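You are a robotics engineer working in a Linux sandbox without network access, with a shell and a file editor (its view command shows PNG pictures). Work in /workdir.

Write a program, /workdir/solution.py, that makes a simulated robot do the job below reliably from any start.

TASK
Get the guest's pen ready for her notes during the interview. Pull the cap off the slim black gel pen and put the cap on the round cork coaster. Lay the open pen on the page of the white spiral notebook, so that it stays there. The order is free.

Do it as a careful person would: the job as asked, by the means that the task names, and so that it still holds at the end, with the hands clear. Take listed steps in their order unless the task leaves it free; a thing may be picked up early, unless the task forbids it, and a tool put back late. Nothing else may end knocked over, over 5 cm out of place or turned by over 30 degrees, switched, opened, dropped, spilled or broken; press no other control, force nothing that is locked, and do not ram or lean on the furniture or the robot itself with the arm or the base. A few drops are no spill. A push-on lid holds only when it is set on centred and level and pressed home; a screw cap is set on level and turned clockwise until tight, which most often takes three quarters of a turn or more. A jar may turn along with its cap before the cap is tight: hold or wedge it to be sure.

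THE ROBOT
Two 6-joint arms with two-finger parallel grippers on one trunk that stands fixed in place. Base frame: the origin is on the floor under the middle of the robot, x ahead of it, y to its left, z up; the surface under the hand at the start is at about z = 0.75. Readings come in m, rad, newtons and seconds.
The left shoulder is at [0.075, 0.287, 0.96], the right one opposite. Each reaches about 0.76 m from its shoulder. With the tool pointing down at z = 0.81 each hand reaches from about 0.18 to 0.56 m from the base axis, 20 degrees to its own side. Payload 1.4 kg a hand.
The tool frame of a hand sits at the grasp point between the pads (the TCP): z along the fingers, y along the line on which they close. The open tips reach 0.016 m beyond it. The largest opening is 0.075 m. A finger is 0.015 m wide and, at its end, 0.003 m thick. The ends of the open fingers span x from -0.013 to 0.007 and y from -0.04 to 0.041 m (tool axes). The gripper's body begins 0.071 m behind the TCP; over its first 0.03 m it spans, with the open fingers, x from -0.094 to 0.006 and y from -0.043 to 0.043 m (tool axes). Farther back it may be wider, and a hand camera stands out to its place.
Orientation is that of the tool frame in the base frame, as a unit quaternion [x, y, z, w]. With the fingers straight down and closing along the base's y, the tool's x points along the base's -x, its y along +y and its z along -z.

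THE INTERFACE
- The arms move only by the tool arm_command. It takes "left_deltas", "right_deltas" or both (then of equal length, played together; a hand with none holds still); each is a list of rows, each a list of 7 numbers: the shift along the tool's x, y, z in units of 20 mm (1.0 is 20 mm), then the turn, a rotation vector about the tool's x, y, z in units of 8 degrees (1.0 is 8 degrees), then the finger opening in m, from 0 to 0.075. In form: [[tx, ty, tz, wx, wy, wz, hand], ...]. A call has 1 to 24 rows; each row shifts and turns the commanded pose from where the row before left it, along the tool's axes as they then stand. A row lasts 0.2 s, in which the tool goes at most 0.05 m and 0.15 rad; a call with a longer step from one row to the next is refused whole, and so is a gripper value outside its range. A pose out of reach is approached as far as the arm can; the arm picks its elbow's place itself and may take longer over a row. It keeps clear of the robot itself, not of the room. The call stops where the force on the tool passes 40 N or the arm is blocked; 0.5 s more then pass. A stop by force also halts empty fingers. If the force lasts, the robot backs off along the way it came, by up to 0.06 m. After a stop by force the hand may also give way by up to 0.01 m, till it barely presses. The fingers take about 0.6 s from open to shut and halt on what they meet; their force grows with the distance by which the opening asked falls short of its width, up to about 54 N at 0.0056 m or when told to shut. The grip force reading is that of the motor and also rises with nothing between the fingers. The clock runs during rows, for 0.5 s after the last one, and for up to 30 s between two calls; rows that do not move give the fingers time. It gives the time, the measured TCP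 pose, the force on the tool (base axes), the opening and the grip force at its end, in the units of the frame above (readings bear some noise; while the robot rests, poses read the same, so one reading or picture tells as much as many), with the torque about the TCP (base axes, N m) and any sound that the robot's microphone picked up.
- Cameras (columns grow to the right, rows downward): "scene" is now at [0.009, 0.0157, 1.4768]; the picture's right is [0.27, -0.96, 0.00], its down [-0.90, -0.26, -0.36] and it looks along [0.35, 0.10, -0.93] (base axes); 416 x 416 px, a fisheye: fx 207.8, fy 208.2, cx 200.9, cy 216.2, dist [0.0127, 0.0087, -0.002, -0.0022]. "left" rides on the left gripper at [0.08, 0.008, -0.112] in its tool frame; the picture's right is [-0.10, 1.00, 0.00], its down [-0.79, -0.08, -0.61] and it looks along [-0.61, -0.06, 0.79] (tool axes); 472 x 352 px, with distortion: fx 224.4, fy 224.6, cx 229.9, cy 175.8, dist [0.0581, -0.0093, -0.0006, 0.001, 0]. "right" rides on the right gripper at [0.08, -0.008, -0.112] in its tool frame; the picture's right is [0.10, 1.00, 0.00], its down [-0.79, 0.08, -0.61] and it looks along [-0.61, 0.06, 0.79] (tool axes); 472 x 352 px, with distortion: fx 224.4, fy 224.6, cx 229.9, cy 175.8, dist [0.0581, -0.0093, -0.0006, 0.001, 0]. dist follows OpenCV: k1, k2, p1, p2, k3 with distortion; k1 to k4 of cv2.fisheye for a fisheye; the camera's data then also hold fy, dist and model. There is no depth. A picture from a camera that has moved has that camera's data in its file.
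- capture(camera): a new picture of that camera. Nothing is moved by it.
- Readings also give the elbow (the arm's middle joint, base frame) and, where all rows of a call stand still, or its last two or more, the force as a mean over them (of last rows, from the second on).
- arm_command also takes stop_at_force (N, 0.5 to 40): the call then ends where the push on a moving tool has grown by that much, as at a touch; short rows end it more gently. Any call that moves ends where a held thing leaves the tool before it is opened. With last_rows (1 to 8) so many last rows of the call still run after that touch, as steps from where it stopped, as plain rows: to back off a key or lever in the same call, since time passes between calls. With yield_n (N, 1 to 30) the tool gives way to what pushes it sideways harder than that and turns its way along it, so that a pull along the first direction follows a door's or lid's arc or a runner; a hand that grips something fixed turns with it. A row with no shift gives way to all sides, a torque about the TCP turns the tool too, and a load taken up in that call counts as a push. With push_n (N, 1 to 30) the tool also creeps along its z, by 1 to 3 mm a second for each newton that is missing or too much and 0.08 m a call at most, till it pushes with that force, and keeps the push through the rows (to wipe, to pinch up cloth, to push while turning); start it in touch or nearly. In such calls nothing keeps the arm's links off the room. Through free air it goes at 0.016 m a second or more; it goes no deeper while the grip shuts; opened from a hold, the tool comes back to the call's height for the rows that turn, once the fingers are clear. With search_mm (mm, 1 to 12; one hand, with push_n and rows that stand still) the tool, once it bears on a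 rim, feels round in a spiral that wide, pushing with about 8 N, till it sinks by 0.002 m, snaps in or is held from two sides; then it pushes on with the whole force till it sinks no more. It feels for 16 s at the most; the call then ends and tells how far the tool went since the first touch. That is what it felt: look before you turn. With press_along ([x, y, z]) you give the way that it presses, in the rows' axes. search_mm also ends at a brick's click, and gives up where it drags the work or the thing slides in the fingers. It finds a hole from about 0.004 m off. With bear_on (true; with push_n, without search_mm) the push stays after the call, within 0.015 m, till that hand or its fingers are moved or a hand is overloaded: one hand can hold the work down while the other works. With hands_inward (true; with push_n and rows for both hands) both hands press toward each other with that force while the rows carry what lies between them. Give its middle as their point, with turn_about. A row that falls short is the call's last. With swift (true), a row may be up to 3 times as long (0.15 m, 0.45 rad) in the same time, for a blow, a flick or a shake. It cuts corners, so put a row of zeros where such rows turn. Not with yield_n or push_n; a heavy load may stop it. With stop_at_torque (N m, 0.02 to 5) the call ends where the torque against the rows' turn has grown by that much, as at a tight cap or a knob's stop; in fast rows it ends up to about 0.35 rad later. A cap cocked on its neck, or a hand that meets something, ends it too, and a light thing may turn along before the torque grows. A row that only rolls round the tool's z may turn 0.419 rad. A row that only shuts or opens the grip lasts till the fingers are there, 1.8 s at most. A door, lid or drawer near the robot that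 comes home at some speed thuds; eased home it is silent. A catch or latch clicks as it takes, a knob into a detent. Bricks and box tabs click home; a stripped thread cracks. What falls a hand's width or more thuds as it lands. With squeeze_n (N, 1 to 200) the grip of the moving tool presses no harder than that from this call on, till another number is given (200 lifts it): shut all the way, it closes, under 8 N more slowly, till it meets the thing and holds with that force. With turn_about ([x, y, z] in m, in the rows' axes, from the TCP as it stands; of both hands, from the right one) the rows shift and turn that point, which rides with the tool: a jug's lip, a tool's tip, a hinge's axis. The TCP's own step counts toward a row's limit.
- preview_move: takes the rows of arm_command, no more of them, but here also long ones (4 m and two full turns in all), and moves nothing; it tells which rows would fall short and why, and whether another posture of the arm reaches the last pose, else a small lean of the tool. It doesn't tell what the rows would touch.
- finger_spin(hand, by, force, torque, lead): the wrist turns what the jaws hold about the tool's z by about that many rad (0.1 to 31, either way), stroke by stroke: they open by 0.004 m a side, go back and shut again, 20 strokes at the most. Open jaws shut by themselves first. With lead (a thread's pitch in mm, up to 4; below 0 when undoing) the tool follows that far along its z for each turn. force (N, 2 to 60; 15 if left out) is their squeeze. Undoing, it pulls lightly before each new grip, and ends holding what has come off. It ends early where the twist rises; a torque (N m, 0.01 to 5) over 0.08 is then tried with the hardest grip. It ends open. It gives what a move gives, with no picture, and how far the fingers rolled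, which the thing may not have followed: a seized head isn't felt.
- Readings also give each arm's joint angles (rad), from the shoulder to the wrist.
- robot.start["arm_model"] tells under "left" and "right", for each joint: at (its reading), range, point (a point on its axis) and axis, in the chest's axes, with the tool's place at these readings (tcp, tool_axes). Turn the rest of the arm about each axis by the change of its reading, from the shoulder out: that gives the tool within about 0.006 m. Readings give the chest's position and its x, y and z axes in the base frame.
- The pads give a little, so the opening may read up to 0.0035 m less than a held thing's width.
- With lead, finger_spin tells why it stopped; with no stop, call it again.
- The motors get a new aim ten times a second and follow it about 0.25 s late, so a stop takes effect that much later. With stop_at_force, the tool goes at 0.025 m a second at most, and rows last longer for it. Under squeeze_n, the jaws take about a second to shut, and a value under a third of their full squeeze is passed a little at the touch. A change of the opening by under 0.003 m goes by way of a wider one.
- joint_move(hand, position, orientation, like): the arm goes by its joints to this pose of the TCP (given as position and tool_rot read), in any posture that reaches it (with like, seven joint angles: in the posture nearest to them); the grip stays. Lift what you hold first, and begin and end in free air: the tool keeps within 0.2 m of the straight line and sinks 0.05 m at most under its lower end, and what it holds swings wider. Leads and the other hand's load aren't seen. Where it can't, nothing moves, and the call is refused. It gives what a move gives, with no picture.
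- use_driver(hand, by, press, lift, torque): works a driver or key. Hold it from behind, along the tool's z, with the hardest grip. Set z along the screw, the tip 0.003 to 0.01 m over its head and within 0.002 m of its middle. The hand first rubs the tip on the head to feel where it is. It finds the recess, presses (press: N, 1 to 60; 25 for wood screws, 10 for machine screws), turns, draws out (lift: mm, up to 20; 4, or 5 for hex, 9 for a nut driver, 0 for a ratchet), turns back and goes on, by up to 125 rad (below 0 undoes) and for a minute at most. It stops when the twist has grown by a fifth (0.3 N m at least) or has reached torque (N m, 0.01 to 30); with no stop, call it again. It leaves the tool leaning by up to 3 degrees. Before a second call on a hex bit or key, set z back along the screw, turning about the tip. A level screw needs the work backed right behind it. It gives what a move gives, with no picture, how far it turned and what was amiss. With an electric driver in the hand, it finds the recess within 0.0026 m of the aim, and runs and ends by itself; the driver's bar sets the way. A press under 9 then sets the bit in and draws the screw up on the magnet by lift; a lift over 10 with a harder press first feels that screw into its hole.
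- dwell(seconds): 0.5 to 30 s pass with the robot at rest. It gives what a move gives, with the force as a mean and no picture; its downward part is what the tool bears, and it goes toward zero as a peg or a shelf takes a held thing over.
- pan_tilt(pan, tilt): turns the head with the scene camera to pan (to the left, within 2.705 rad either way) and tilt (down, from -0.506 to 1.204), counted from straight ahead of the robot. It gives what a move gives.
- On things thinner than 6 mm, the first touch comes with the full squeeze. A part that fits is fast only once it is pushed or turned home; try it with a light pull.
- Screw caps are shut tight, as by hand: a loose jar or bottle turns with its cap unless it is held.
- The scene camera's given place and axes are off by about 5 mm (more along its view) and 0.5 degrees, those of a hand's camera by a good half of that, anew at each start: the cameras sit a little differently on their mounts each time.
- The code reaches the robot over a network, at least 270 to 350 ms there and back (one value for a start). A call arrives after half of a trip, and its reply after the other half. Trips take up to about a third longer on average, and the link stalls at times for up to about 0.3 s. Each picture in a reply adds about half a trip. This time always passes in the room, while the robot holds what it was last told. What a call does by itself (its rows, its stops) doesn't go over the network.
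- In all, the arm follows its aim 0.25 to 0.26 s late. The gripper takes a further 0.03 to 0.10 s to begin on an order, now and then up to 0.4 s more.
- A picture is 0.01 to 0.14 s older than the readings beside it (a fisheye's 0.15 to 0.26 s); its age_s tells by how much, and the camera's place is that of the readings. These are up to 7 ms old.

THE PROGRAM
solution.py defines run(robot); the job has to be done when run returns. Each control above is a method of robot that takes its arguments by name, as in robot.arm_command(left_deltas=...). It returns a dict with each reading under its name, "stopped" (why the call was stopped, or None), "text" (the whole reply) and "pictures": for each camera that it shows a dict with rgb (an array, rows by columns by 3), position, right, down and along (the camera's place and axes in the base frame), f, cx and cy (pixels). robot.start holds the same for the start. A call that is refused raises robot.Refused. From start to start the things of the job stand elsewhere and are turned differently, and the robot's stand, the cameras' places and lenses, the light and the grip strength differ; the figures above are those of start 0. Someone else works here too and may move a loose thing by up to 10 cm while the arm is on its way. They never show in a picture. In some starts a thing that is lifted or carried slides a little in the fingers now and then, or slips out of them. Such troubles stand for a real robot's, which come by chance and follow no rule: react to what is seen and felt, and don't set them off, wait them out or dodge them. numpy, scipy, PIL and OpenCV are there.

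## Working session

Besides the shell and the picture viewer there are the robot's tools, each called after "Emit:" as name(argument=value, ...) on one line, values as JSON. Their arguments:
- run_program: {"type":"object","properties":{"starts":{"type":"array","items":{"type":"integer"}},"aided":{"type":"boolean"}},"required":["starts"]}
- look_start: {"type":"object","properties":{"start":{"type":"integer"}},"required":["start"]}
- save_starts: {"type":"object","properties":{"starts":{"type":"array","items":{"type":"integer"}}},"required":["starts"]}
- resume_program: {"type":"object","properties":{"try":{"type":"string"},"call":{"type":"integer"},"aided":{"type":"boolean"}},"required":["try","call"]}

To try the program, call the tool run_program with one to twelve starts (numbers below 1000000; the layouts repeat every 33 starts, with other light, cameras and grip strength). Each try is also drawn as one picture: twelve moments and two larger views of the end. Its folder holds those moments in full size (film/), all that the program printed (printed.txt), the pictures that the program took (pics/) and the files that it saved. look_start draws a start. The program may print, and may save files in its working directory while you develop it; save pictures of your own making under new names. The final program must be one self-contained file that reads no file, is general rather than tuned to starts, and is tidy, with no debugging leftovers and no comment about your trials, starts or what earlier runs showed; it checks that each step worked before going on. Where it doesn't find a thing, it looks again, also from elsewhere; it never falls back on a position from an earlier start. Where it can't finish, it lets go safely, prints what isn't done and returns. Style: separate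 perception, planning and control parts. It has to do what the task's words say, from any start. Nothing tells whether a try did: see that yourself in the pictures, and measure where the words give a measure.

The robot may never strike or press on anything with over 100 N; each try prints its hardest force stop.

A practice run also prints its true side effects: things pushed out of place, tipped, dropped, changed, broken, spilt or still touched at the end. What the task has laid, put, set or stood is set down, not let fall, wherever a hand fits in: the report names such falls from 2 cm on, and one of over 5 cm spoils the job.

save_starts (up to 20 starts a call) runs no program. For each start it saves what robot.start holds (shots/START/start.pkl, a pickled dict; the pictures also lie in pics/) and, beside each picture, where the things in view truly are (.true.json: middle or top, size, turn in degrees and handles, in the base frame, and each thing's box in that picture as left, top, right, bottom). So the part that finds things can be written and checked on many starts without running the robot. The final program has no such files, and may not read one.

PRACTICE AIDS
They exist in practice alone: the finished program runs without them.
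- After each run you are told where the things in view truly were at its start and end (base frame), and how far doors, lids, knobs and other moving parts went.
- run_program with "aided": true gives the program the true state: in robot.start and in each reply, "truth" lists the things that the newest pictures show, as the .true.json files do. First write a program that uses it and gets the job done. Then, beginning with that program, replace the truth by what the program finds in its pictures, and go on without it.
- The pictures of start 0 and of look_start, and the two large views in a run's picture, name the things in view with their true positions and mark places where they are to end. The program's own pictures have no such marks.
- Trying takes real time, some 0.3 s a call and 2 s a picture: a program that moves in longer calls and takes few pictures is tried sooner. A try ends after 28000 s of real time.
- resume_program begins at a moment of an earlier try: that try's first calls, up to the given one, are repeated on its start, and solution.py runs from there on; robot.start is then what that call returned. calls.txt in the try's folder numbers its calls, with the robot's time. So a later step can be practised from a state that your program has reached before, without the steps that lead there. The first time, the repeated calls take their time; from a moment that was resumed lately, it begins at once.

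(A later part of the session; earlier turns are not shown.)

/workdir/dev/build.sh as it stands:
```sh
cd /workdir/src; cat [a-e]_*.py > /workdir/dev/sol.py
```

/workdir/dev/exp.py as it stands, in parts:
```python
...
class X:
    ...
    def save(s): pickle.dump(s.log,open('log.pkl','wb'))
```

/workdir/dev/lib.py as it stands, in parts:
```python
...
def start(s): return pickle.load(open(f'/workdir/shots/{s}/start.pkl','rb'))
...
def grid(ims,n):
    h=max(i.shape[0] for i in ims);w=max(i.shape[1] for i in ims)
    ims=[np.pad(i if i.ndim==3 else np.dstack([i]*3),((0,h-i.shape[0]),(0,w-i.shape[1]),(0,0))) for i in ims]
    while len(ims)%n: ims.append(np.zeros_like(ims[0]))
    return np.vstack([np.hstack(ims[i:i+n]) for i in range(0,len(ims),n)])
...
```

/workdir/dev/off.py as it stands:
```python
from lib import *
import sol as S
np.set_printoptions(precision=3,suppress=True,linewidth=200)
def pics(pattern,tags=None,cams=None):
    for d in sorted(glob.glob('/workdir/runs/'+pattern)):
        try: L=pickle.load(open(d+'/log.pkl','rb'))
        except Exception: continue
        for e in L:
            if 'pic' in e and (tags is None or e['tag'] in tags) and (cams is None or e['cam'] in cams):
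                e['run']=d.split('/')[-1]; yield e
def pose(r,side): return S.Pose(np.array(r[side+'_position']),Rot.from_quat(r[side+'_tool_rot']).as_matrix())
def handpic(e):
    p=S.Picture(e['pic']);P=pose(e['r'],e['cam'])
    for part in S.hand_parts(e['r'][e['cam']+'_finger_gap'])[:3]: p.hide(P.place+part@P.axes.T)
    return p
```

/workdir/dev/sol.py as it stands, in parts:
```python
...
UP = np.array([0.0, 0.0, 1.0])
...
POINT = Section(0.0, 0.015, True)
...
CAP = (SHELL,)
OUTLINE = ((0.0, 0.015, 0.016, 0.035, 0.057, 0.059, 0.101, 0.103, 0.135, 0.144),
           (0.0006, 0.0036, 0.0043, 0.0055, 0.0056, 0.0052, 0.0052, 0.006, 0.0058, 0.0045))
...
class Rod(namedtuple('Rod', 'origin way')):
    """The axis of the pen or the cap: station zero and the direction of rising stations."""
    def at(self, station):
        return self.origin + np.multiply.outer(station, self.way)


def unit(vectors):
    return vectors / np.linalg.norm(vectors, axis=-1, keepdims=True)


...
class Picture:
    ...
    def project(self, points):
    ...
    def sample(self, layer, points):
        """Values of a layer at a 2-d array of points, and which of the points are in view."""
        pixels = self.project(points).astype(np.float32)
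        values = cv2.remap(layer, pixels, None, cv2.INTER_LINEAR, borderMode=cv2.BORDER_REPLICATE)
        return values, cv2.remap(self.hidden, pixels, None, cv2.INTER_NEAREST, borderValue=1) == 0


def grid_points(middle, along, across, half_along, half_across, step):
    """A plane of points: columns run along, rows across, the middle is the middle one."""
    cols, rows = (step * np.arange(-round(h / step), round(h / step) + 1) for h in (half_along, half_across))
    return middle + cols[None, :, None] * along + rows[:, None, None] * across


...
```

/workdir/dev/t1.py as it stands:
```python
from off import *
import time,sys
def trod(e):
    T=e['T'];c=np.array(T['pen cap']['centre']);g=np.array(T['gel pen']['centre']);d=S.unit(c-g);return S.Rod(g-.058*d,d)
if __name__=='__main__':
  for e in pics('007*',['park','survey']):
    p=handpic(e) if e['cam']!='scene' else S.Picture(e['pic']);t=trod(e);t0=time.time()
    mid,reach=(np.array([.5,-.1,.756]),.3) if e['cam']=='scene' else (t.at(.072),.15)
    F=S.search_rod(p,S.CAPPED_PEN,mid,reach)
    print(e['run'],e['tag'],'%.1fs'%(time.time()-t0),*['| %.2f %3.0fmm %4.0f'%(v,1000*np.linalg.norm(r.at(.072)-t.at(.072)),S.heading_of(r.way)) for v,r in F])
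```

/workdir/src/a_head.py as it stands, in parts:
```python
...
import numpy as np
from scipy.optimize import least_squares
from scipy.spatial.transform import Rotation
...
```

View /workdir/m.png

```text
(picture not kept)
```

```bash
cd /workdir/src; cat > b_rod.py <<'E'
def rod_evidence(tone, seen, shape, step):
    """How well a rod that runs along the columns fits with its middle at each cell, up to 1.

    Each section has to stand out evenly from both its flanks, and the tone has to step
    the right way between light and dark sections.
    """
    def cells(length):
        return max(1, round(length / step)) | 1

    def moved(layer, along, across=0.0):
        return np.roll(layer, (-round(across / step), -round(along / step)), axis=(0, 1))

    middle = (shape[0].start + shape[-1].end) / 2
    core = cv2.blur(tone, (cells(0.005), cells(0.005)))
    left, right = core - moved(core, 0, 0.0095), core - moved(core, 0, -0.0095)
    lighter, darker = np.minimum(left, right), np.minimum(-left, -right)
    ridge = np.tanh((darker if shape == CAP else np.maximum(lighter, darker)) / 0.2) * seen
    rise = np.tanh((moved(core, 0.005) - moved(core, -0.005)) / 0.4) * seen
    slack = np.ones((1, cells(0.008)))
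    terms = []
    for section in shape:
        if section == POINT:
            layer = cv2.dilate(ridge, slack)
        else:
            layer = cv2.blur(ridge - np.abs(rise), (cells(section.end - section.start - 0.014), 1))
        terms.append(((section.start + section.end) / 2, layer))
    for before, after in zip(shape, shape[1:]):
        if before.light != after.light:
            terms.append((after.start, cv2.dilate(rise if after.light else -rise, slack)))
    beyond = cv2.blur(np.maximum(ridge, 0), (cells(0.012), 1))
    overrun = sum(moved(beyond, side * (shape[-1].end - middle + 0.014)) for side in (1, -1)) / 2
    total = sum(moved(layer * seen, station - middle) for station, layer in terms)
    in_view = sum(moved(seen, station - middle) for station, _ in terms)
    return ((total - overrun) / np.maximum(0.7 * in_view + 0.3 * len(terms), 0.75 * len(terms))).astype(np.float32)


def search_rod(picture, shape, middle, reach, normal, way, spread, step=0.0015):
    """The likeliest rod in a plane within reach of a point, and the evidence for it."""
    half = (shape[-1].end - shape[0].start) / 2
    best = (-np.inf, None)
    for angle in np.arange(-spread, spread + 1, 4):
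        along = Rotation.from_rotvec(np.radians(angle) * normal).apply(way)
        points = grid_points(middle, along, np.cross(normal, along), reach + half + 0.03, reach + 0.015, step)
        evidence = rod_evidence(*picture.sample(picture.tone, points), shape, step)
        evidence[((points - middle) ** 2).sum(axis=2) > reach ** 2] = -1
        cell = np.unravel_index(evidence.argmax(), evidence.shape)
        if evidence[cell] > best[0]:
            best = (float(evidence[cell]), Rod(points[cell] - (shape[0].start + half) * along, along))
    return best


def rod_surface(rod, eye, station, turn):
    """Points on the rod's skin; turn 0 faces the eye and a quarter turn is the outline."""
    across = unit(np.cross(rod.way, eye - rod.origin))
    facing = np.cross(across, rod.way)
    station, turn = np.broadcast_arrays(station, turn)
    radius = np.interp(station, *OUTLINE)[..., None]
    return rod.at(station) + radius * (np.cos(turn)[..., None] * facing + np.sin(turn)[..., None] * across)


def rod_edges(picture, shape, rod, window):
    """Edges seen near the rod's outline and rings, as (station, turn, plane normal, weight)."""
    offsets = np.arange(-window, window, 0.0002)
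    across = unit(np.cross(rod.way, picture.place - rod.origin))
    edges = []

    def probe(station, turn, line, search_way, edge_way, sign, weight):
        tone, seen = picture.sample(picture.tone, line[:, None] + offsets[:, None] * search_way)
        slope = cv2.GaussianBlur(np.gradient(np.exp(tone).mean(axis=0))[None], (0, 0), 2.0)[0]
        strength = np.abs(slope) if sign == 0 else sign * slope
        peak = np.argmax(strength * (1 - 0.5 * (offsets / window) ** 2))
        if seen.all() and strength[peak] > 0.008 * np.exp(tone.mean()):
            ray = rod_surface(rod, picture.place, station, turn) + offsets[peak] * search_way - picture.place
            edges.append((station, turn, unit(np.cross(ray, edge_way)), weight))

    for section in shape:
        for station in np.arange(section.start + 0.008, section.end - 0.004, 0.007):
            for turn in (np.pi / 2, -np.pi / 2):
                line = rod_surface(rod, picture.place, station + np.linspace(-0.003, 0.003, 9), turn)
                probe(station, turn, line, across, rod.way, 0, 0.7 if section.light else 0.4)
    rings = [(b.start, 1 if b.light else -1) for a, b in zip(shape, shape[1:]) if a.light != b.light]
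    for station, sign in rings:
        line = rod_surface(rod, picture.place, station, np.linspace(-0.5, 0.5, 7))
        probe(station, 0.0, line, 2.5 * rod.way, across, sign, 2.0)
    return edges


def fit_rod(picture, shape, guess, normal, height_doubt, tilt_doubt):
    """Fit the rod's axis to its edges. It may leave the guess's plane by about the doubts given."""
    middle = (shape[0].start + shape[-1].end) / 2
    side = np.cross(normal, guess.way)

    def rod_of(x):
        way = unit(guess.way + x[3] * side + x[4] * normal)
        return Rod(guess.at(middle) + x[0] * guess.way + x[1] * side + x[2] * normal - middle * way, way)

    def misfit(x, stations, turns, normals, weights):
        rays = unit(rod_surface(rod_of(x), picture.place, stations, turns) - picture.place)
        pixels = (rays * normals).sum(axis=1) * picture.focal[0]
        return np.r_[weights * pixels / (1 + (pixels / 1.5) ** 2) ** 0.3, x / doubts]

    doubts = np.array([0.015, 0.015, height_doubt, 0.15, tilt_doubt])
    x = np.zeros(5)
    for window in (0.004, 0.003, 0.002):
        edges = rod_edges(picture, shape, rod_of(x), window)
        if len(edges) >= 4:
            x = least_squares(misfit, x, x_scale=doubts, args=tuple(map(np.array, zip(*edges)))).x
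    return rod_of(x)


E
cd ../dev; sh build.sh; cat > t2.py <<'E'
from t1 import *
def draw(p,rod,shape,im,k=2,col=(255,0,0)):
    for sec in shape:
        for t in (-np.pi/2,np.pi/2):
            for u in p.project(S.rod_surface(rod,p.place,np.linspace(sec.start,sec.end,5),t)): cv2.circle(im,tuple(np.round((u+.5)*k-.5).astype(int).tolist()),1,col,-1)
        u=p.project(S.rod_surface(rod,p.place,sec.start,0.));cv2.circle(im,tuple(np.round((u+.5)*k-.5).astype(int).tolist()),1,(0,255,0),-1)
if __name__=='__main__':
  ims=[]
  for e in pics('007*',sys.argv[1].split(',')):
    if e['cam']=='scene' or (e['tag']=='at' and e['cam']=='right'):continue
    p=handpic(e);t=trod(e);t0=time.time();P=pose(e['r'],e['cam'])
    if e['cam']=='right': n=S.UP;w=S.unit(t.way*[1,1,0]);hd,td=.006,.07
    else: w=t.way;n=S.unit(np.cross(np.cross(w,p.place-t.origin),w));hd,td=.015,.12
    v,r=max((S.search_rod(p,S.CAPPED_PEN,t.at(.072)+h*n,.04,n,w,16) for h in ([0] if e['cam']=='right' else [-.012,0,.012])),key=lambda a:a[0])
    f=S.fit_rod(p,S.CAPPED_PEN,r,n,hd,td)
    s=.13 if e['cam']=='right' else .05
    print(e['run'][4:],e['tag'],'%.2f'%v,'fit-true',np.round(1000*(f.at(s)-t.at(s))),'dir',np.round(np.degrees(f.way-t.way)),'tool',np.round(1000*(f.at(s)-P.place)@P.axes))
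    im=cv2.resize(e['pic']['rgb'],None,fx=2,fy=2,interpolation=cv2.INTER_CUBIC);draw(p,f,S.CAPPED_PEN,im);ims.append(im[:400,400:560])
  save(grid(ims,12),'/workdir/m.png')
E
python3 t2.py survey,high,low
```

```text
start1 survey 0.90 fit-true [-6.  0.  1.] dir [0. 0. 1.] tool [-72.  -2. 136.]
start1 high 0.73 fit-true [-2. -2.  2.] dir [-0. -0.  1.] tool [-17.  -1.  63.]
start1 low 0.61 fit-true [-1. -1.  2.] dir [-1. -1.  1.] tool [ 6. -2. 25.]
start10 survey 0.87 fit-true [-6. -7. -1.] dir [-2. -2.  1.] tool [-67.  -8. 143.]
start10 high 0.74 fit-true [ 1. -5. -1.] dir [-2. -3.  1.] tool [-17.  -1.  68.]
start10 low 0.56 fit-true [-3. -4. -9.] dir [-2. -3. -2.] tool [ 9. -6. 36.]
start11 survey 0.85 fit-true [-6. -2. -5.] dir [ 1.  1. -2.] tool [-72.  -8. 141.]
start11 high 0.68 fit-true [-1. -5. -5.] dir [ 0.  1. -1.] tool [-20.  -2.  69.]
start11 low 0.60 fit-true [ 1. -6. -4.] dir [-0. -0. -0.] tool [ 3. -5. 33.]
start14 survey 0.88 fit-true [ 7. 10.  8.] dir [0. 1. 4.] tool [-79.  12. 130.]
start14 high 0.80 fit-true [5. 5. 6.] dir [0. 1. 4.] tool [-24.  10.  56.]
start14 low 0.66 fit-true [4. 4. 6.] dir [0. 0. 3.] tool [ 4.  4. 22.]
start2 survey 0.88 fit-true [-6.  5.  1.] dir [-0. -1.  1.] tool [-71.   1. 134.]
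start2 high 0.72 fit-true [-2.  2.  0.] dir [-1. -1.  1.] tool [-15.   2.  61.]
start2 low 0.62 fit-true [-1.  1.  1.] dir [-1. -2.  1.] tool [ 6. -0. 27.]
start21 survey 0.86 fit-true [-3. -1. -3.] dir [ 2.  3. -0.] tool [-54.  -5. 152.]
start21 high 0.61 fit-true [-0. -3. -4.] dir [ 1.  2. -1.] tool [-7. -2. 71.]
start21 low 0.57 fit-true [ 4.  0. -4.] dir [ 3.  5. -1.] tool [12.  1. 34.]
start26 survey 0.86 fit-true [2. 2. 5.] dir [1. 2. 3.] tool [-69.   3. 137.]
start26 high 0.74 fit-true [2. 0. 4.] dir [0. 1. 3.] tool [-17.   1.  63.]
start26 low 0.66 fit-true [1. 1. 5.] dir [0. 1. 3.] tool [ 5.  1. 24.]
start28 survey 0.89 fit-true [-3.  5.  4.] dir [2. 3. 2.] tool [-73.   0. 132.]
start28 high 0.68 fit-true [-2. -1.  4.] dir [1. 3. 2.] tool [-20.   2.  57.]
start28 low 0.60 fit-true [-2. -3.  5.] dir [1. 2. 2.] tool [ 4. -6. 23.]
start29 survey 0.65 fit-true [-24.  -8. -12.] dir [-2. -3. -6.] tool [-12. -15. 154.]
start29 high 0.54 fit-true [ 5.  2. -7.] dir [ 4.  7. -3.] tool [ 1.  8. 73.]
start29 low 0.61 fit-true [ 9. -5. -8.] dir [-2. -3. -2.] tool [12. -1. 42.]
start3 survey 0.91 fit-true [ 5. 12.  7.] dir [1. 1. 3.] tool [-76.  11. 131.]
start3 high 0.75 fit-true [4. 5. 4.] dir [0. 1. 3.] tool [-19.   6.  59.]
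start3 low 0.66 fit-true [4. 3. 5.] dir [-0.  0.  3.] tool [ 4.  5. 24.]
start4 survey 0.90 fit-true [-5. -6.  1.] dir [0. 1. 1.] tool [-78.  -6. 134.]
start4 high 0.75 fit-true [-1. -7. -1.] dir [-0. -0.  0.] tool [-22.  -4.  64.]
start4 low 0.61 fit-true [-1. -6.  0.] dir [-0. -1.  1.] tool [ 6. -9. 28.]
start6 survey 0.90 fit-true [-1.  2.  0.] dir [0. 0. 0.] tool [-76.   1. 136.]
start6 high 0.75 fit-true [ 2. -1. -2.] dir [-0. -1.  0.] tool [-19.   2.  66.]
start6 low 0.61 fit-true [ 1.  1. -3.] dir [-1. -1.  0.] tool [ 6. -1. 31.]
```

View /workdir/m.png

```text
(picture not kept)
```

```bash
cd /workdir/src; python3 - <<'E'
s=open('b_rod.py').read()
s=s[:s.index('def rod_surface')]+'''def rod_contrast(picture, shape, origins, ways, blur):
    """For many rod axes at once: how sharply the picture changes across outline and rings."""
    across = unit(np.cross(ways, picture.place - origins))
    frames = np.stack([ways, across, np.cross(across, ways)], axis=1)
    probes = []
    for section in shape:
        for station, side in itertools.product(np.arange(section.start + 0.003, section.end, 0.004), (1, -1)):
            probes.append((station, side * np.pi / 2, 0, side * blur, 0 if shape != CAP else 1, 1))
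    for before, after in zip(shape, shape[1:]):
        if before.light != after.light:
            probes += [(after.start, turn, 1.5 * blur, 0, 1 if after.light else -1, 3) for turn in (-0.6, 0, 0.6)]
    station, turn, along, aside, sign, weight = np.array(probes).T
    radius = np.interp(station, *OUTLINE)
    skin = np.column_stack([station, radius * np.sin(turn), radius * np.cos(turn)])
    span = np.column_stack([along, aside, 0 * along])
    ahead, seen_ahead = picture.sample(picture.tone, origins[:, None] + (skin + span) @ frames)
    behind, seen_behind = picture.sample(picture.tone, origins[:, None] + (skin - span) @ frames)
    change = np.where(sign == 0, np.abs(ahead - behind), sign * (ahead - behind))
    return np.where(seen_ahead & seen_behind, change / (np.abs(change) + 0.4), 0.25) @ weight


def fit_rod(picture, shape, guess, normal, height_doubt, tilt_doubt):
    """Fit a rod's axis by the cross-entropy method. It may leave the guess's plane by about the doubts."""
    middle = (shape[0].start + shape[-1].end) / 2
    ray = guess.at(middle) - picture.place
    side = np.cross(normal, guess.way)
    shifts = np.array([guess.way, side, ray / abs(ray @ normal)])
    doubts = np.array([0.004, 0.003, height_doubt, 0.07, tilt_doubt])

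    def axes_of(samples):
        x = samples * doubts
        ways = unit(guess.way + x[:, 3:] @ np.array([side, shifts[2]]))
        return guess.at(middle) + x[:, :3] @ shifts - middle * ways, ways

    random = np.random.default_rng(0)
    pixel = np.linalg.norm(ray) / picture.focal[0]
    mean, scatter = np.zeros(5), np.eye(5)
    for blur in np.geomspace(0.003, 1.2 * pixel, 14):
        samples = random.multivariate_normal(mean, scatter, 500)
        merit = rod_contrast(picture, shape, *axes_of(samples), blur) - 0.25 * (samples ** 2).sum(axis=1)
        elite = samples[np.argsort(merit)[-60:]]
        mean, scatter = elite.mean(axis=0), 0.2 * scatter + np.cov(elite.T)
    origins, ways = axes_of(mean[None])
    return Rod(origins[0], ways[0])


def facing(way, towards):
    """The unit vector square to way that lies nearest to towards."""
    return unit(towards - (towards @ way) * way)


def find_rod(picture, shape, guess, reach, spread, lying=True):
    """Look for a rod within reach (m) and spread (degrees) of a guess: (evidence, rod)."""
    station = (shape[0].start + shape[-1].end) / 2
    middle = guess.at(station)
    normal = facing(guess.way, UP if lying else picture.place - middle)
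    doubts = (0.006, 0.06) if lying else (0.01, 0.1)
    heights = (0,) if shape == CAP else (-0.012, 0, 0.012)
    step = 0.0015 if reach < 0.15 else 0.002
    found = []
    for height in heights:
        _, rod = search_rod(picture, shape, middle + height * normal, reach, normal, guess.way, spread, step)
        rod = fit_rod(picture, shape, rod, normal, *doubts)
        evidence, _ = search_rod(picture, shape, rod.at(station), 0.002, facing(rod.way, normal), rod.way, 0, step)
        found.append((rod_contrast(picture, shape, rod.origin[None], rod.way[None], 0.0015)[0], evidence, rod))
    return max(found, key=lambda item: item[0])[1:]


'''
open('b_rod.py','w').write(s)
E
cd ../dev; sh build.sh; cat > t2.py <<'E'
from t1 import *
def surf(rod,eye,station,turn):
    across=S.unit(np.cross(rod.way,eye-rod.origin));facing=np.cross(across,rod.way)
    station,turn=np.broadcast_arrays(station,turn);radius=np.interp(station,*S.OUTLINE)[...,None]
    return rod.at(station)+radius*(np.cos(turn)[...,None]*facing+np.sin(turn)[...,None]*across)
def draw(p,rod,shape,im,k=2,col=(255,0,0)):
    for sec in shape:
        for t in (-np.pi/2,np.pi/2):
            for u in p.project(surf(rod,p.place,np.linspace(sec.start,sec.end,5),t)): cv2.circle(im,tuple(np.round((u+.5)*k-.5).astype(int).tolist()),k//2,col,-1)
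        u=p.project(surf(rod,p.place,sec.start,0.));cv2.circle(im,tuple(np.round((u+.5)*k-.5).astype(int).tolist()),1,(0,255,0),-1)
if __name__=='__main__':
  ims=[];last=None
  for e in pics('007*',sys.argv[1].split(',')):
    if e['cam']=='scene' or (e['tag']=='at' and e['cam']=='right'):continue
    p=handpic(e);t=trod(e);t0=time.time();P=pose(e['r'],e['cam'])
    v,f=S.find_rod(p,S.CAPPED_PEN,t,.04,16,e['cam']=='right')
    s=.13 if e['cam']=='right' else .05
    print(('\n'+e['run'][4:]) if e['run']!=last else '','| %.2f'%v,np.round(1000*(f.at(s)-t.at(s))).astype(int),np.round(np.degrees(f.way-t.way)).astype(int),end='');last=e['run']
    im=cv2.resize(e['pic']['rgb'],None,fx=2,fy=2,interpolation=cv2.INTER_CUBIC);draw(p,f,S.CAPPED_PEN,im);ims.append(im[:360,400:560] if e['cam']=='right' else im[:400,340:540])
  print(time.time()-t0);save(grid(ims,12 if e['cam']=='right' else 9),'/workdir/m.png')
E
python3 t2.py survey,high,low; cp ../m.png ../m2.png; python3 t2.py pre,pre2,at
```

```text
start1 | 0.87 [-7 -2 -1] [-1 -1  0] | 0.67 [ 2 -7 -7] [-2 -2  3] | 0.61 [ 1 -2 -2] [-1 -1  2]
start10 | 0.89 [-5 -7 -2] [-2 -2  0] | 0.77 [ 7 -8 -9] [-2 -3  3] | 0.59 [-3 -4 -9] [-2 -3 -2]
start11 | 0.89 [-8 -1 -2] [ 0  1 -4] | 0.71 [ 1 -6 -8] [ 1  1 -1] | 0.53 [  3  -9 -10] [-1 -2  2]
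start14 | 0.86 [5 8 7] [0 0 0] | 0.79 [3 6 6] [1 1 0] | 0.59 [6 1 2] [-2 -2  5]
start2 | 0.85 [-10   4   4] [-1 -2 -2] | 0.68 [ 1 -3 -7] [-2 -3  2] | 0.55 [ 0 -2 -4] [-3 -4  3]
start21 | 0.89 [-2 -2 -5] [ 1  2 -1] | 0.58 [  4  -9 -11] [0 0 0] | 0.54 [ 4 -7 -8] [-1 -1  1]
start26 | 0.91 [0 4 7] [1 2 0] | 0.68 [ 6 -5 -3] [-1 -1  4] | 0.62 [4 0 0] [0 1 4]
start28 | 0.86 [-4  3  1] [1 2 0] | 0.54 [ 2 -7 -4] [0 1 3] | 0.43 [-1 -6  1] [0 0 2]
start29 | 0.70 [-20 -10 -17] [-2 -3 -5] | 0.39 [  7  -8 -11] [-2 -3 -3] | 0.61 [ 13  -7 -10] [-2 -4 -1]
start3 | 0.91 [ 6 11  0] [0 1 1] | 0.67 [ 8  0 -3] [-1 -1  5] | 0.62 [6 2 1] [0 0 3]
start4 | 0.89 [-4 -9 -4] [ 0 -1  0] | 0.73 [  4 -13  -9] [-1 -1  4] | 0.61 [ 0 -6 -3] [0 0 1]
start6 | 0.90 [-1  2 -2] [ 0  0 -2] | 0.74 [  6  -5 -10] [-1 -2  3] | 0.63 [ 4  0 -6] [0 0 1]0.20374846458435059

start1 | 0.58 [ 11 -32   8] [ 0  4 11] | 0.43 [ -1 -22  38] [ -1   9 -17] | 0.36 [ -3 -22  38] [  0   5 -15]
start11 | 0.46 [-5 -4  7] [0 1 0] | 0.38 [ 10 -14  -1] [1 3 2] | 0.28 [ 11 -12   0] [1 2 2]
start14 | 0.49 [  7  -8 -23] [1 2 1] | 0.38 [  2   0 -13] [ 0  1 -2] | 0.32 [  7  -3 -14] [ 0  2 -2]
start2 | 0.47 [  4  -6 -11] [0 1 1] | 0.48 [ 2  0 -5] [ 0  1 -1] | 0.38 [ 3  1 -4] [ 0  1 -1]
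start28 | 0.43 [-5 -1 10] [0 1 1] | 0.35 [  7 -13   1] [1 3 4] | 0.34 [ 15 -10   4] [-1 -3 -1]
start29 | 0.60 [ -6 -14  19] [-1  1  7] | 0.43 [-17  -3  21] [-1 -2  5] | 0.46 [-19  -2  21] [-1 -3  3]
start3 | 0.51 [ 13 -23  -2] [1 3 7] | 0.36 [ 10 -18   1] [1 2 7] | 0.21 [ 30 -26   3] [-1 -4  0]
start4 | 0.58 [  8 -12  -9] [1 4 2] | 0.59 [ 15 -19 -10] [1 5 3] | 0.39 [  7 -11  -5] [1 3 1]
start6 | 0.54 [  3 -14   7] [1 2 3] | 0.36 [ 12 -20   2] [1 4 6] | 0.35 [ 25 -19   7] [-2 -4 -2]0.1926441192626953
```

View /workdir/m.png

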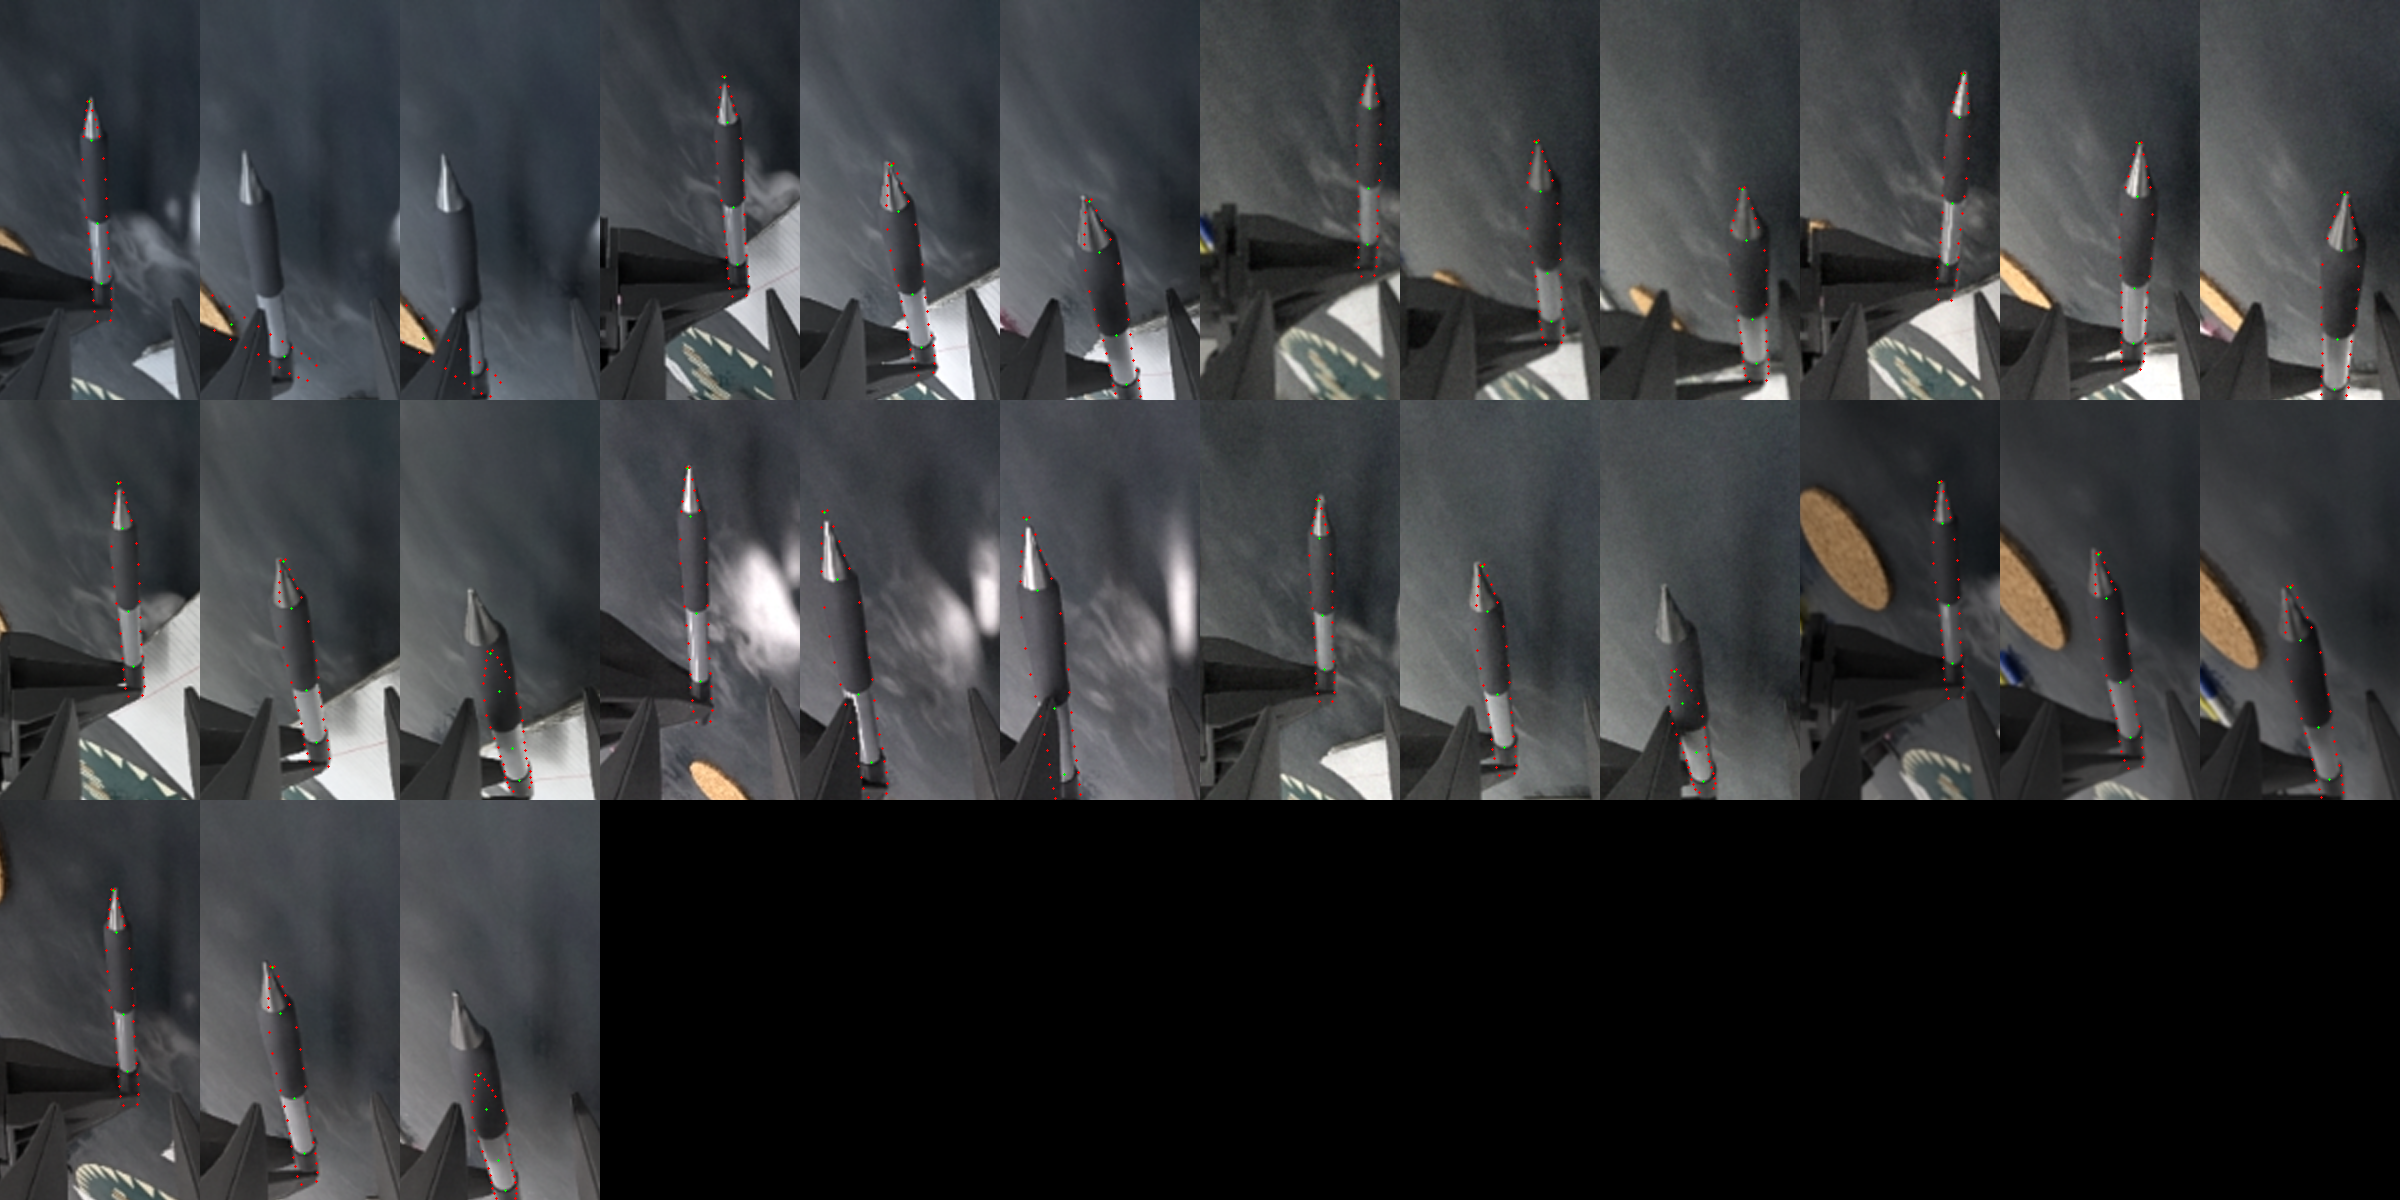

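```bash
cd /workdir/src; python3 - <<'E'
s=open('b_rod.py').read()
s=s[:s.index('def rod_contrast')]+'''def rod_surface(rod, eye, station, turn):
    """Points on the rod's skin; turn 0 faces the eye and a quarter turn is the outline."""
    across = unit(np.cross(rod.way, eye - rod.origin))
    station, turn = np.broadcast_arrays(station, turn)
    outward = np.cos(turn)[..., None] * np.cross(across, rod.way) + np.sin(turn)[..., None] * across
    return rod.at(station) + np.interp(station, *OUTLINE)[..., None] * outward


def rod_edges(picture, shape, rod, window):
    """Edges seen near the rod's outline and rings: stations, turns, sight plane normals, weights."""
    offsets = np.arange(-window, window, 0.0002)
    across = unit(np.cross(rod.way, picture.place - rod.origin))
    edges = []

    def probe(station, turn, line, search_way, edge_way, sign, weight):
        tone, seen = picture.sample(picture.tone, line[:, None] + offsets[:, None] * search_way)
        level = np.exp(tone).mean(axis=0)
        slope = gaussian_filter1d(level, 2.0, order=1, mode='nearest')
        strength = np.abs(slope) if sign == 0 else sign * slope
        peak = np.argmax(strength * (1 - 0.5 * (offsets / window) ** 2))
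        if seen.all() and strength[peak] > 0:
            ray = rod_surface(rod, picture.place, station, turn) + offsets[peak] * search_way - picture.place
            clarity = np.tanh(strength[peak] / level[peak] / 0.04)
            edges.append((station, turn, unit(np.cross(ray, edge_way)), weight * clarity))

    for section in shape:
        for station in np.arange(section.start + 0.007, section.end - 0.003, 0.005):
            for turn in (np.pi / 2, -np.pi / 2):
                line = rod_surface(rod, picture.place, station + np.linspace(-0.003, 0.003, 9), turn)
                probe(station, turn, line, across, rod.way, 0, 0.7 if section.light else 0.5)
    for before, after in zip(shape, shape[1:]):
        if before.light != after.light:
            line = rod_surface(rod, picture.place, after.start, np.linspace(-0.5, 0.5, 7))
            probe(after.start, 0.0, line, 2.5 * rod.way, across, 1 if after.light else -1, 2.5)
    return tuple(np.array(column) for column in zip(*edges))


def fit_rod(picture, shape, guess, start, normal, height_doubt, tilt_doubt):
    """Fit a rod's axis to its edges, from start on, near the plane of the guess: (support, rod)."""
    middle = (shape[0].start + shape[-1].end) / 2
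    axes = np.array([guess.way, np.cross(normal, guess.way), normal])
    doubts = np.array([0.03, 0.03, height_doubt, 0.3, tilt_doubt])

    def rod_of(x):
        way = unit(guess.way + x[3:] @ axes[1:])
        return Rod(guess.at(middle) + x[:3] @ axes - middle * way, way)

    def pixels_off(x, stations, turns, normals, _):
        rays = unit(rod_surface(rod_of(x), picture.place, stations, turns) - picture.place)
        return (rays * normals).sum(axis=1) * picture.focal[0]

    def misfit(x, *edges):
        off = pixels_off(x, *edges)
        return np.r_[edges[3] * off / (1 + off ** 2) ** 0.3, x / doubts]

    x = np.r_[axes @ (start.at(middle) - guess.at(middle)), axes[1:] @ start.way]
    for window in (0.004, 0.003, 0.002):
        edges = rod_edges(picture, shape, rod_of(x), window)
        if not edges:
            return 0.0, start
        x = least_squares(misfit, x, x_scale=doubts, args=edges, ftol=1e-4).x
    return float(edges[3] ** 2 @ np.exp(-pixels_off(x, *edges) ** 2 / 2)), rod_of(x)


def facing(way, towards):
    """The unit vector square to way that lies nearest to towards."""
    return unit(towards - (towards @ way) * way)


def find_rod(picture, shape, guess, reach, spread, lying=True):
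    """Look for a rod within reach (m) and spread (degrees) of a guess: (evidence, rod)."""
    station = (shape[0].start + shape[-1].end) / 2
    middle = guess.at(station)
    normal = facing(guess.way, UP if lying else picture.place - middle)
    doubts = (0.006, 0.06) if lying else (0.012, 0.1)
    step = 0.0015 if reach < 0.15 else 0.002
    fits = []
    for height in (0,) if shape == CAP else (-0.014, 0, 0.014):
        _, rod = search_rod(picture, shape, middle + height * normal, reach, normal, guess.way, spread, step)
        fits.append(fit_rod(picture, shape, Rod(rod.origin - height * normal, rod.way), rod, normal, *doubts))
    support, rod = max(fits, key=lambda fit: fit[0])
    evidence, _ = search_rod(picture, shape, rod.at(station), 0.006, facing(rod.way, normal), rod.way, 0, step)
    return (evidence, support), rod


'''
open('b_rod.py','w').write(s)
s=open('a_head.py').read()
s=s.replace("from scipy.optimize","from scipy.ndimage import gaussian_filter1d\nfrom scipy.optimize")
open('a_head.py','w').write(s)
E
cd ../dev; sh build.sh; sed -i "s/'| %.2f'%v/'| %.2f %.0f'%v/" t2.py; python3 t2.py survey,high,low; cp ../m.png ../m2.png; python3 t2.py pre,pre2,at; python3 -c "
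from PIL import Image
im=Image.open('/workdir/m.png');im.resize((1350,900),Image.LANCZOS).save('/workdir/m.png')"
```

```text
start1 | 0.89 27 [-6  0  2] [0 0 1] | 0.70 21 [-2 -2  1] [0 0 1] | 0.60 20 [-1 -1  1] [-1 -1  2]
start10 | 0.88 27 [-6 -7  0] [-2 -2  0] | 0.74 20 [ 1 -5 -1] [-2 -3  1] | 0.57 14 [-3 -4 -8] [-2 -3 -1]
start11 | 0.89 28 [-6 -2 -5] [ 1  1 -1] | 0.71 21 [-1 -5 -5] [ 0  1 -1] | 0.60 20 [ 1 -5 -4] [0 0 0]
start14 | 0.89 27 [ 7 10  8] [0 1 4] | 0.78 21 [5 5 7] [0 1 3] | 0.62 20 [4 4 6] [0 0 3]
start2 | 0.89 27 [-6  5  2] [-1 -1  2] | 0.72 21 [-2  2  0] [-1 -1  1] | 0.59 20 [-1  1  0] [-1 -2  1]
start21 | 0.88 28 [-3 -1 -3] [1 3 0] | 0.64 21 [ 0 -4 -4] [1 2 0] | 0.58 20 [ 3 -3 -3] [1 1 1]
start26 | 0.90 27 [1 3 6] [1 2 3] | 0.71 21 [2 1 4] [1 1 3] | 0.60 20 [2 1 4] [0 1 3]
start28 | 0.87 26 [-3  5  5] [2 3 2] | 0.66 21 [-2 -1  3] [1 3 1] | 0.59 20 [-2 -3  5] [1 2 2]
start29 | 0.71 21 [-23  -9 -13] [-2 -3 -5] | 0.45 21 [ 4 -7 -8] [-2 -3 -2] | 0.63 21 [ 9 -6 -8] [-2 -3 -1]
start3 | 0.91 28 [ 4 13  8] [0 1 3] | 0.72 21 [3 5 5] [0 1 3] | 0.60 20 [4 3 5] [0 0 3]
start4 | 0.90 28 [-5 -6  2] [0 1 1] | 0.74 22 [-1 -7 -1] [0 0 1] | 0.58 20 [-1 -6  1] [ 0 -1  1]
start6 | 0.90 29 [-1  2  0] [0 0 1] | 0.74 21 [ 1 -1 -1] [-1 -1  1] | 0.62 20 [ 2  0 -3] [-1 -1  1]0.19153666496276855

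start1 | 0.61 25 [  4 -22  14] [0 2 8] | 0.39 7 [ -5 -14  14] [-1 -4  5] | 0.35 8 [ -3 -17  12] [-2 -4  6]
start11 | 0.53 29 [  1 -10   2] [1 2 1] | 0.42 27 [ 1 -7  3] [0 1 0] | 0.55 10 [ 20 -17  -5] [ -1   1 -10]
start14 | 0.51 22 [  2  -1 -18] [ 0  1 -1] | 0.50 24 [  7  -5 -17] [ 1  2 -1] | 0.46 12 [ 15  -5 -14] [1 3 3]
start2 | 0.55 21 [-4 -1 -4] [-1 -4  0] | 0.61 28 [ 3  0 -6] [ 0  1 -1] | 0.52 17 [17 -5 -7] [ 0 -1 -2]
start28 | 0.48 27 [ 1 -8  5] [1 2 2] | 0.52 13 [-8 13  3] [  1  13 -11] | 0.58 10 [ 12 -26  33] [  1  13 -13]
start29 | 0.67 27 [ -6 -14  19] [-1  2  8] | 0.59 9 [-11 -12  17] [-1 -3  4] | 0.46 8 [-13 -12  17] [-1 -3  3]
start3 | 0.51 26 [  7 -15   3] [1 2 6] | 0.47 17 [ 12 -17   3] [ 1  9 13] | 0.48 14 [-34   6  31] [  1  10 -11]
start4 | 0.64 24 [ 4 -8 -7] [1 3 1] | 0.68 24 [  8 -12  -6] [1 3 1] | 0.62 17 [ 13 -14  -5] [1 9 6]
start6 | 0.60 26 [  4 -15   6] [1 4 4] | 0.53 21 [ 1 -9  8] [0 1 4] | 0.47 9 [ 15 -24  32] [  1  10 -13]0.1942756175994873
```

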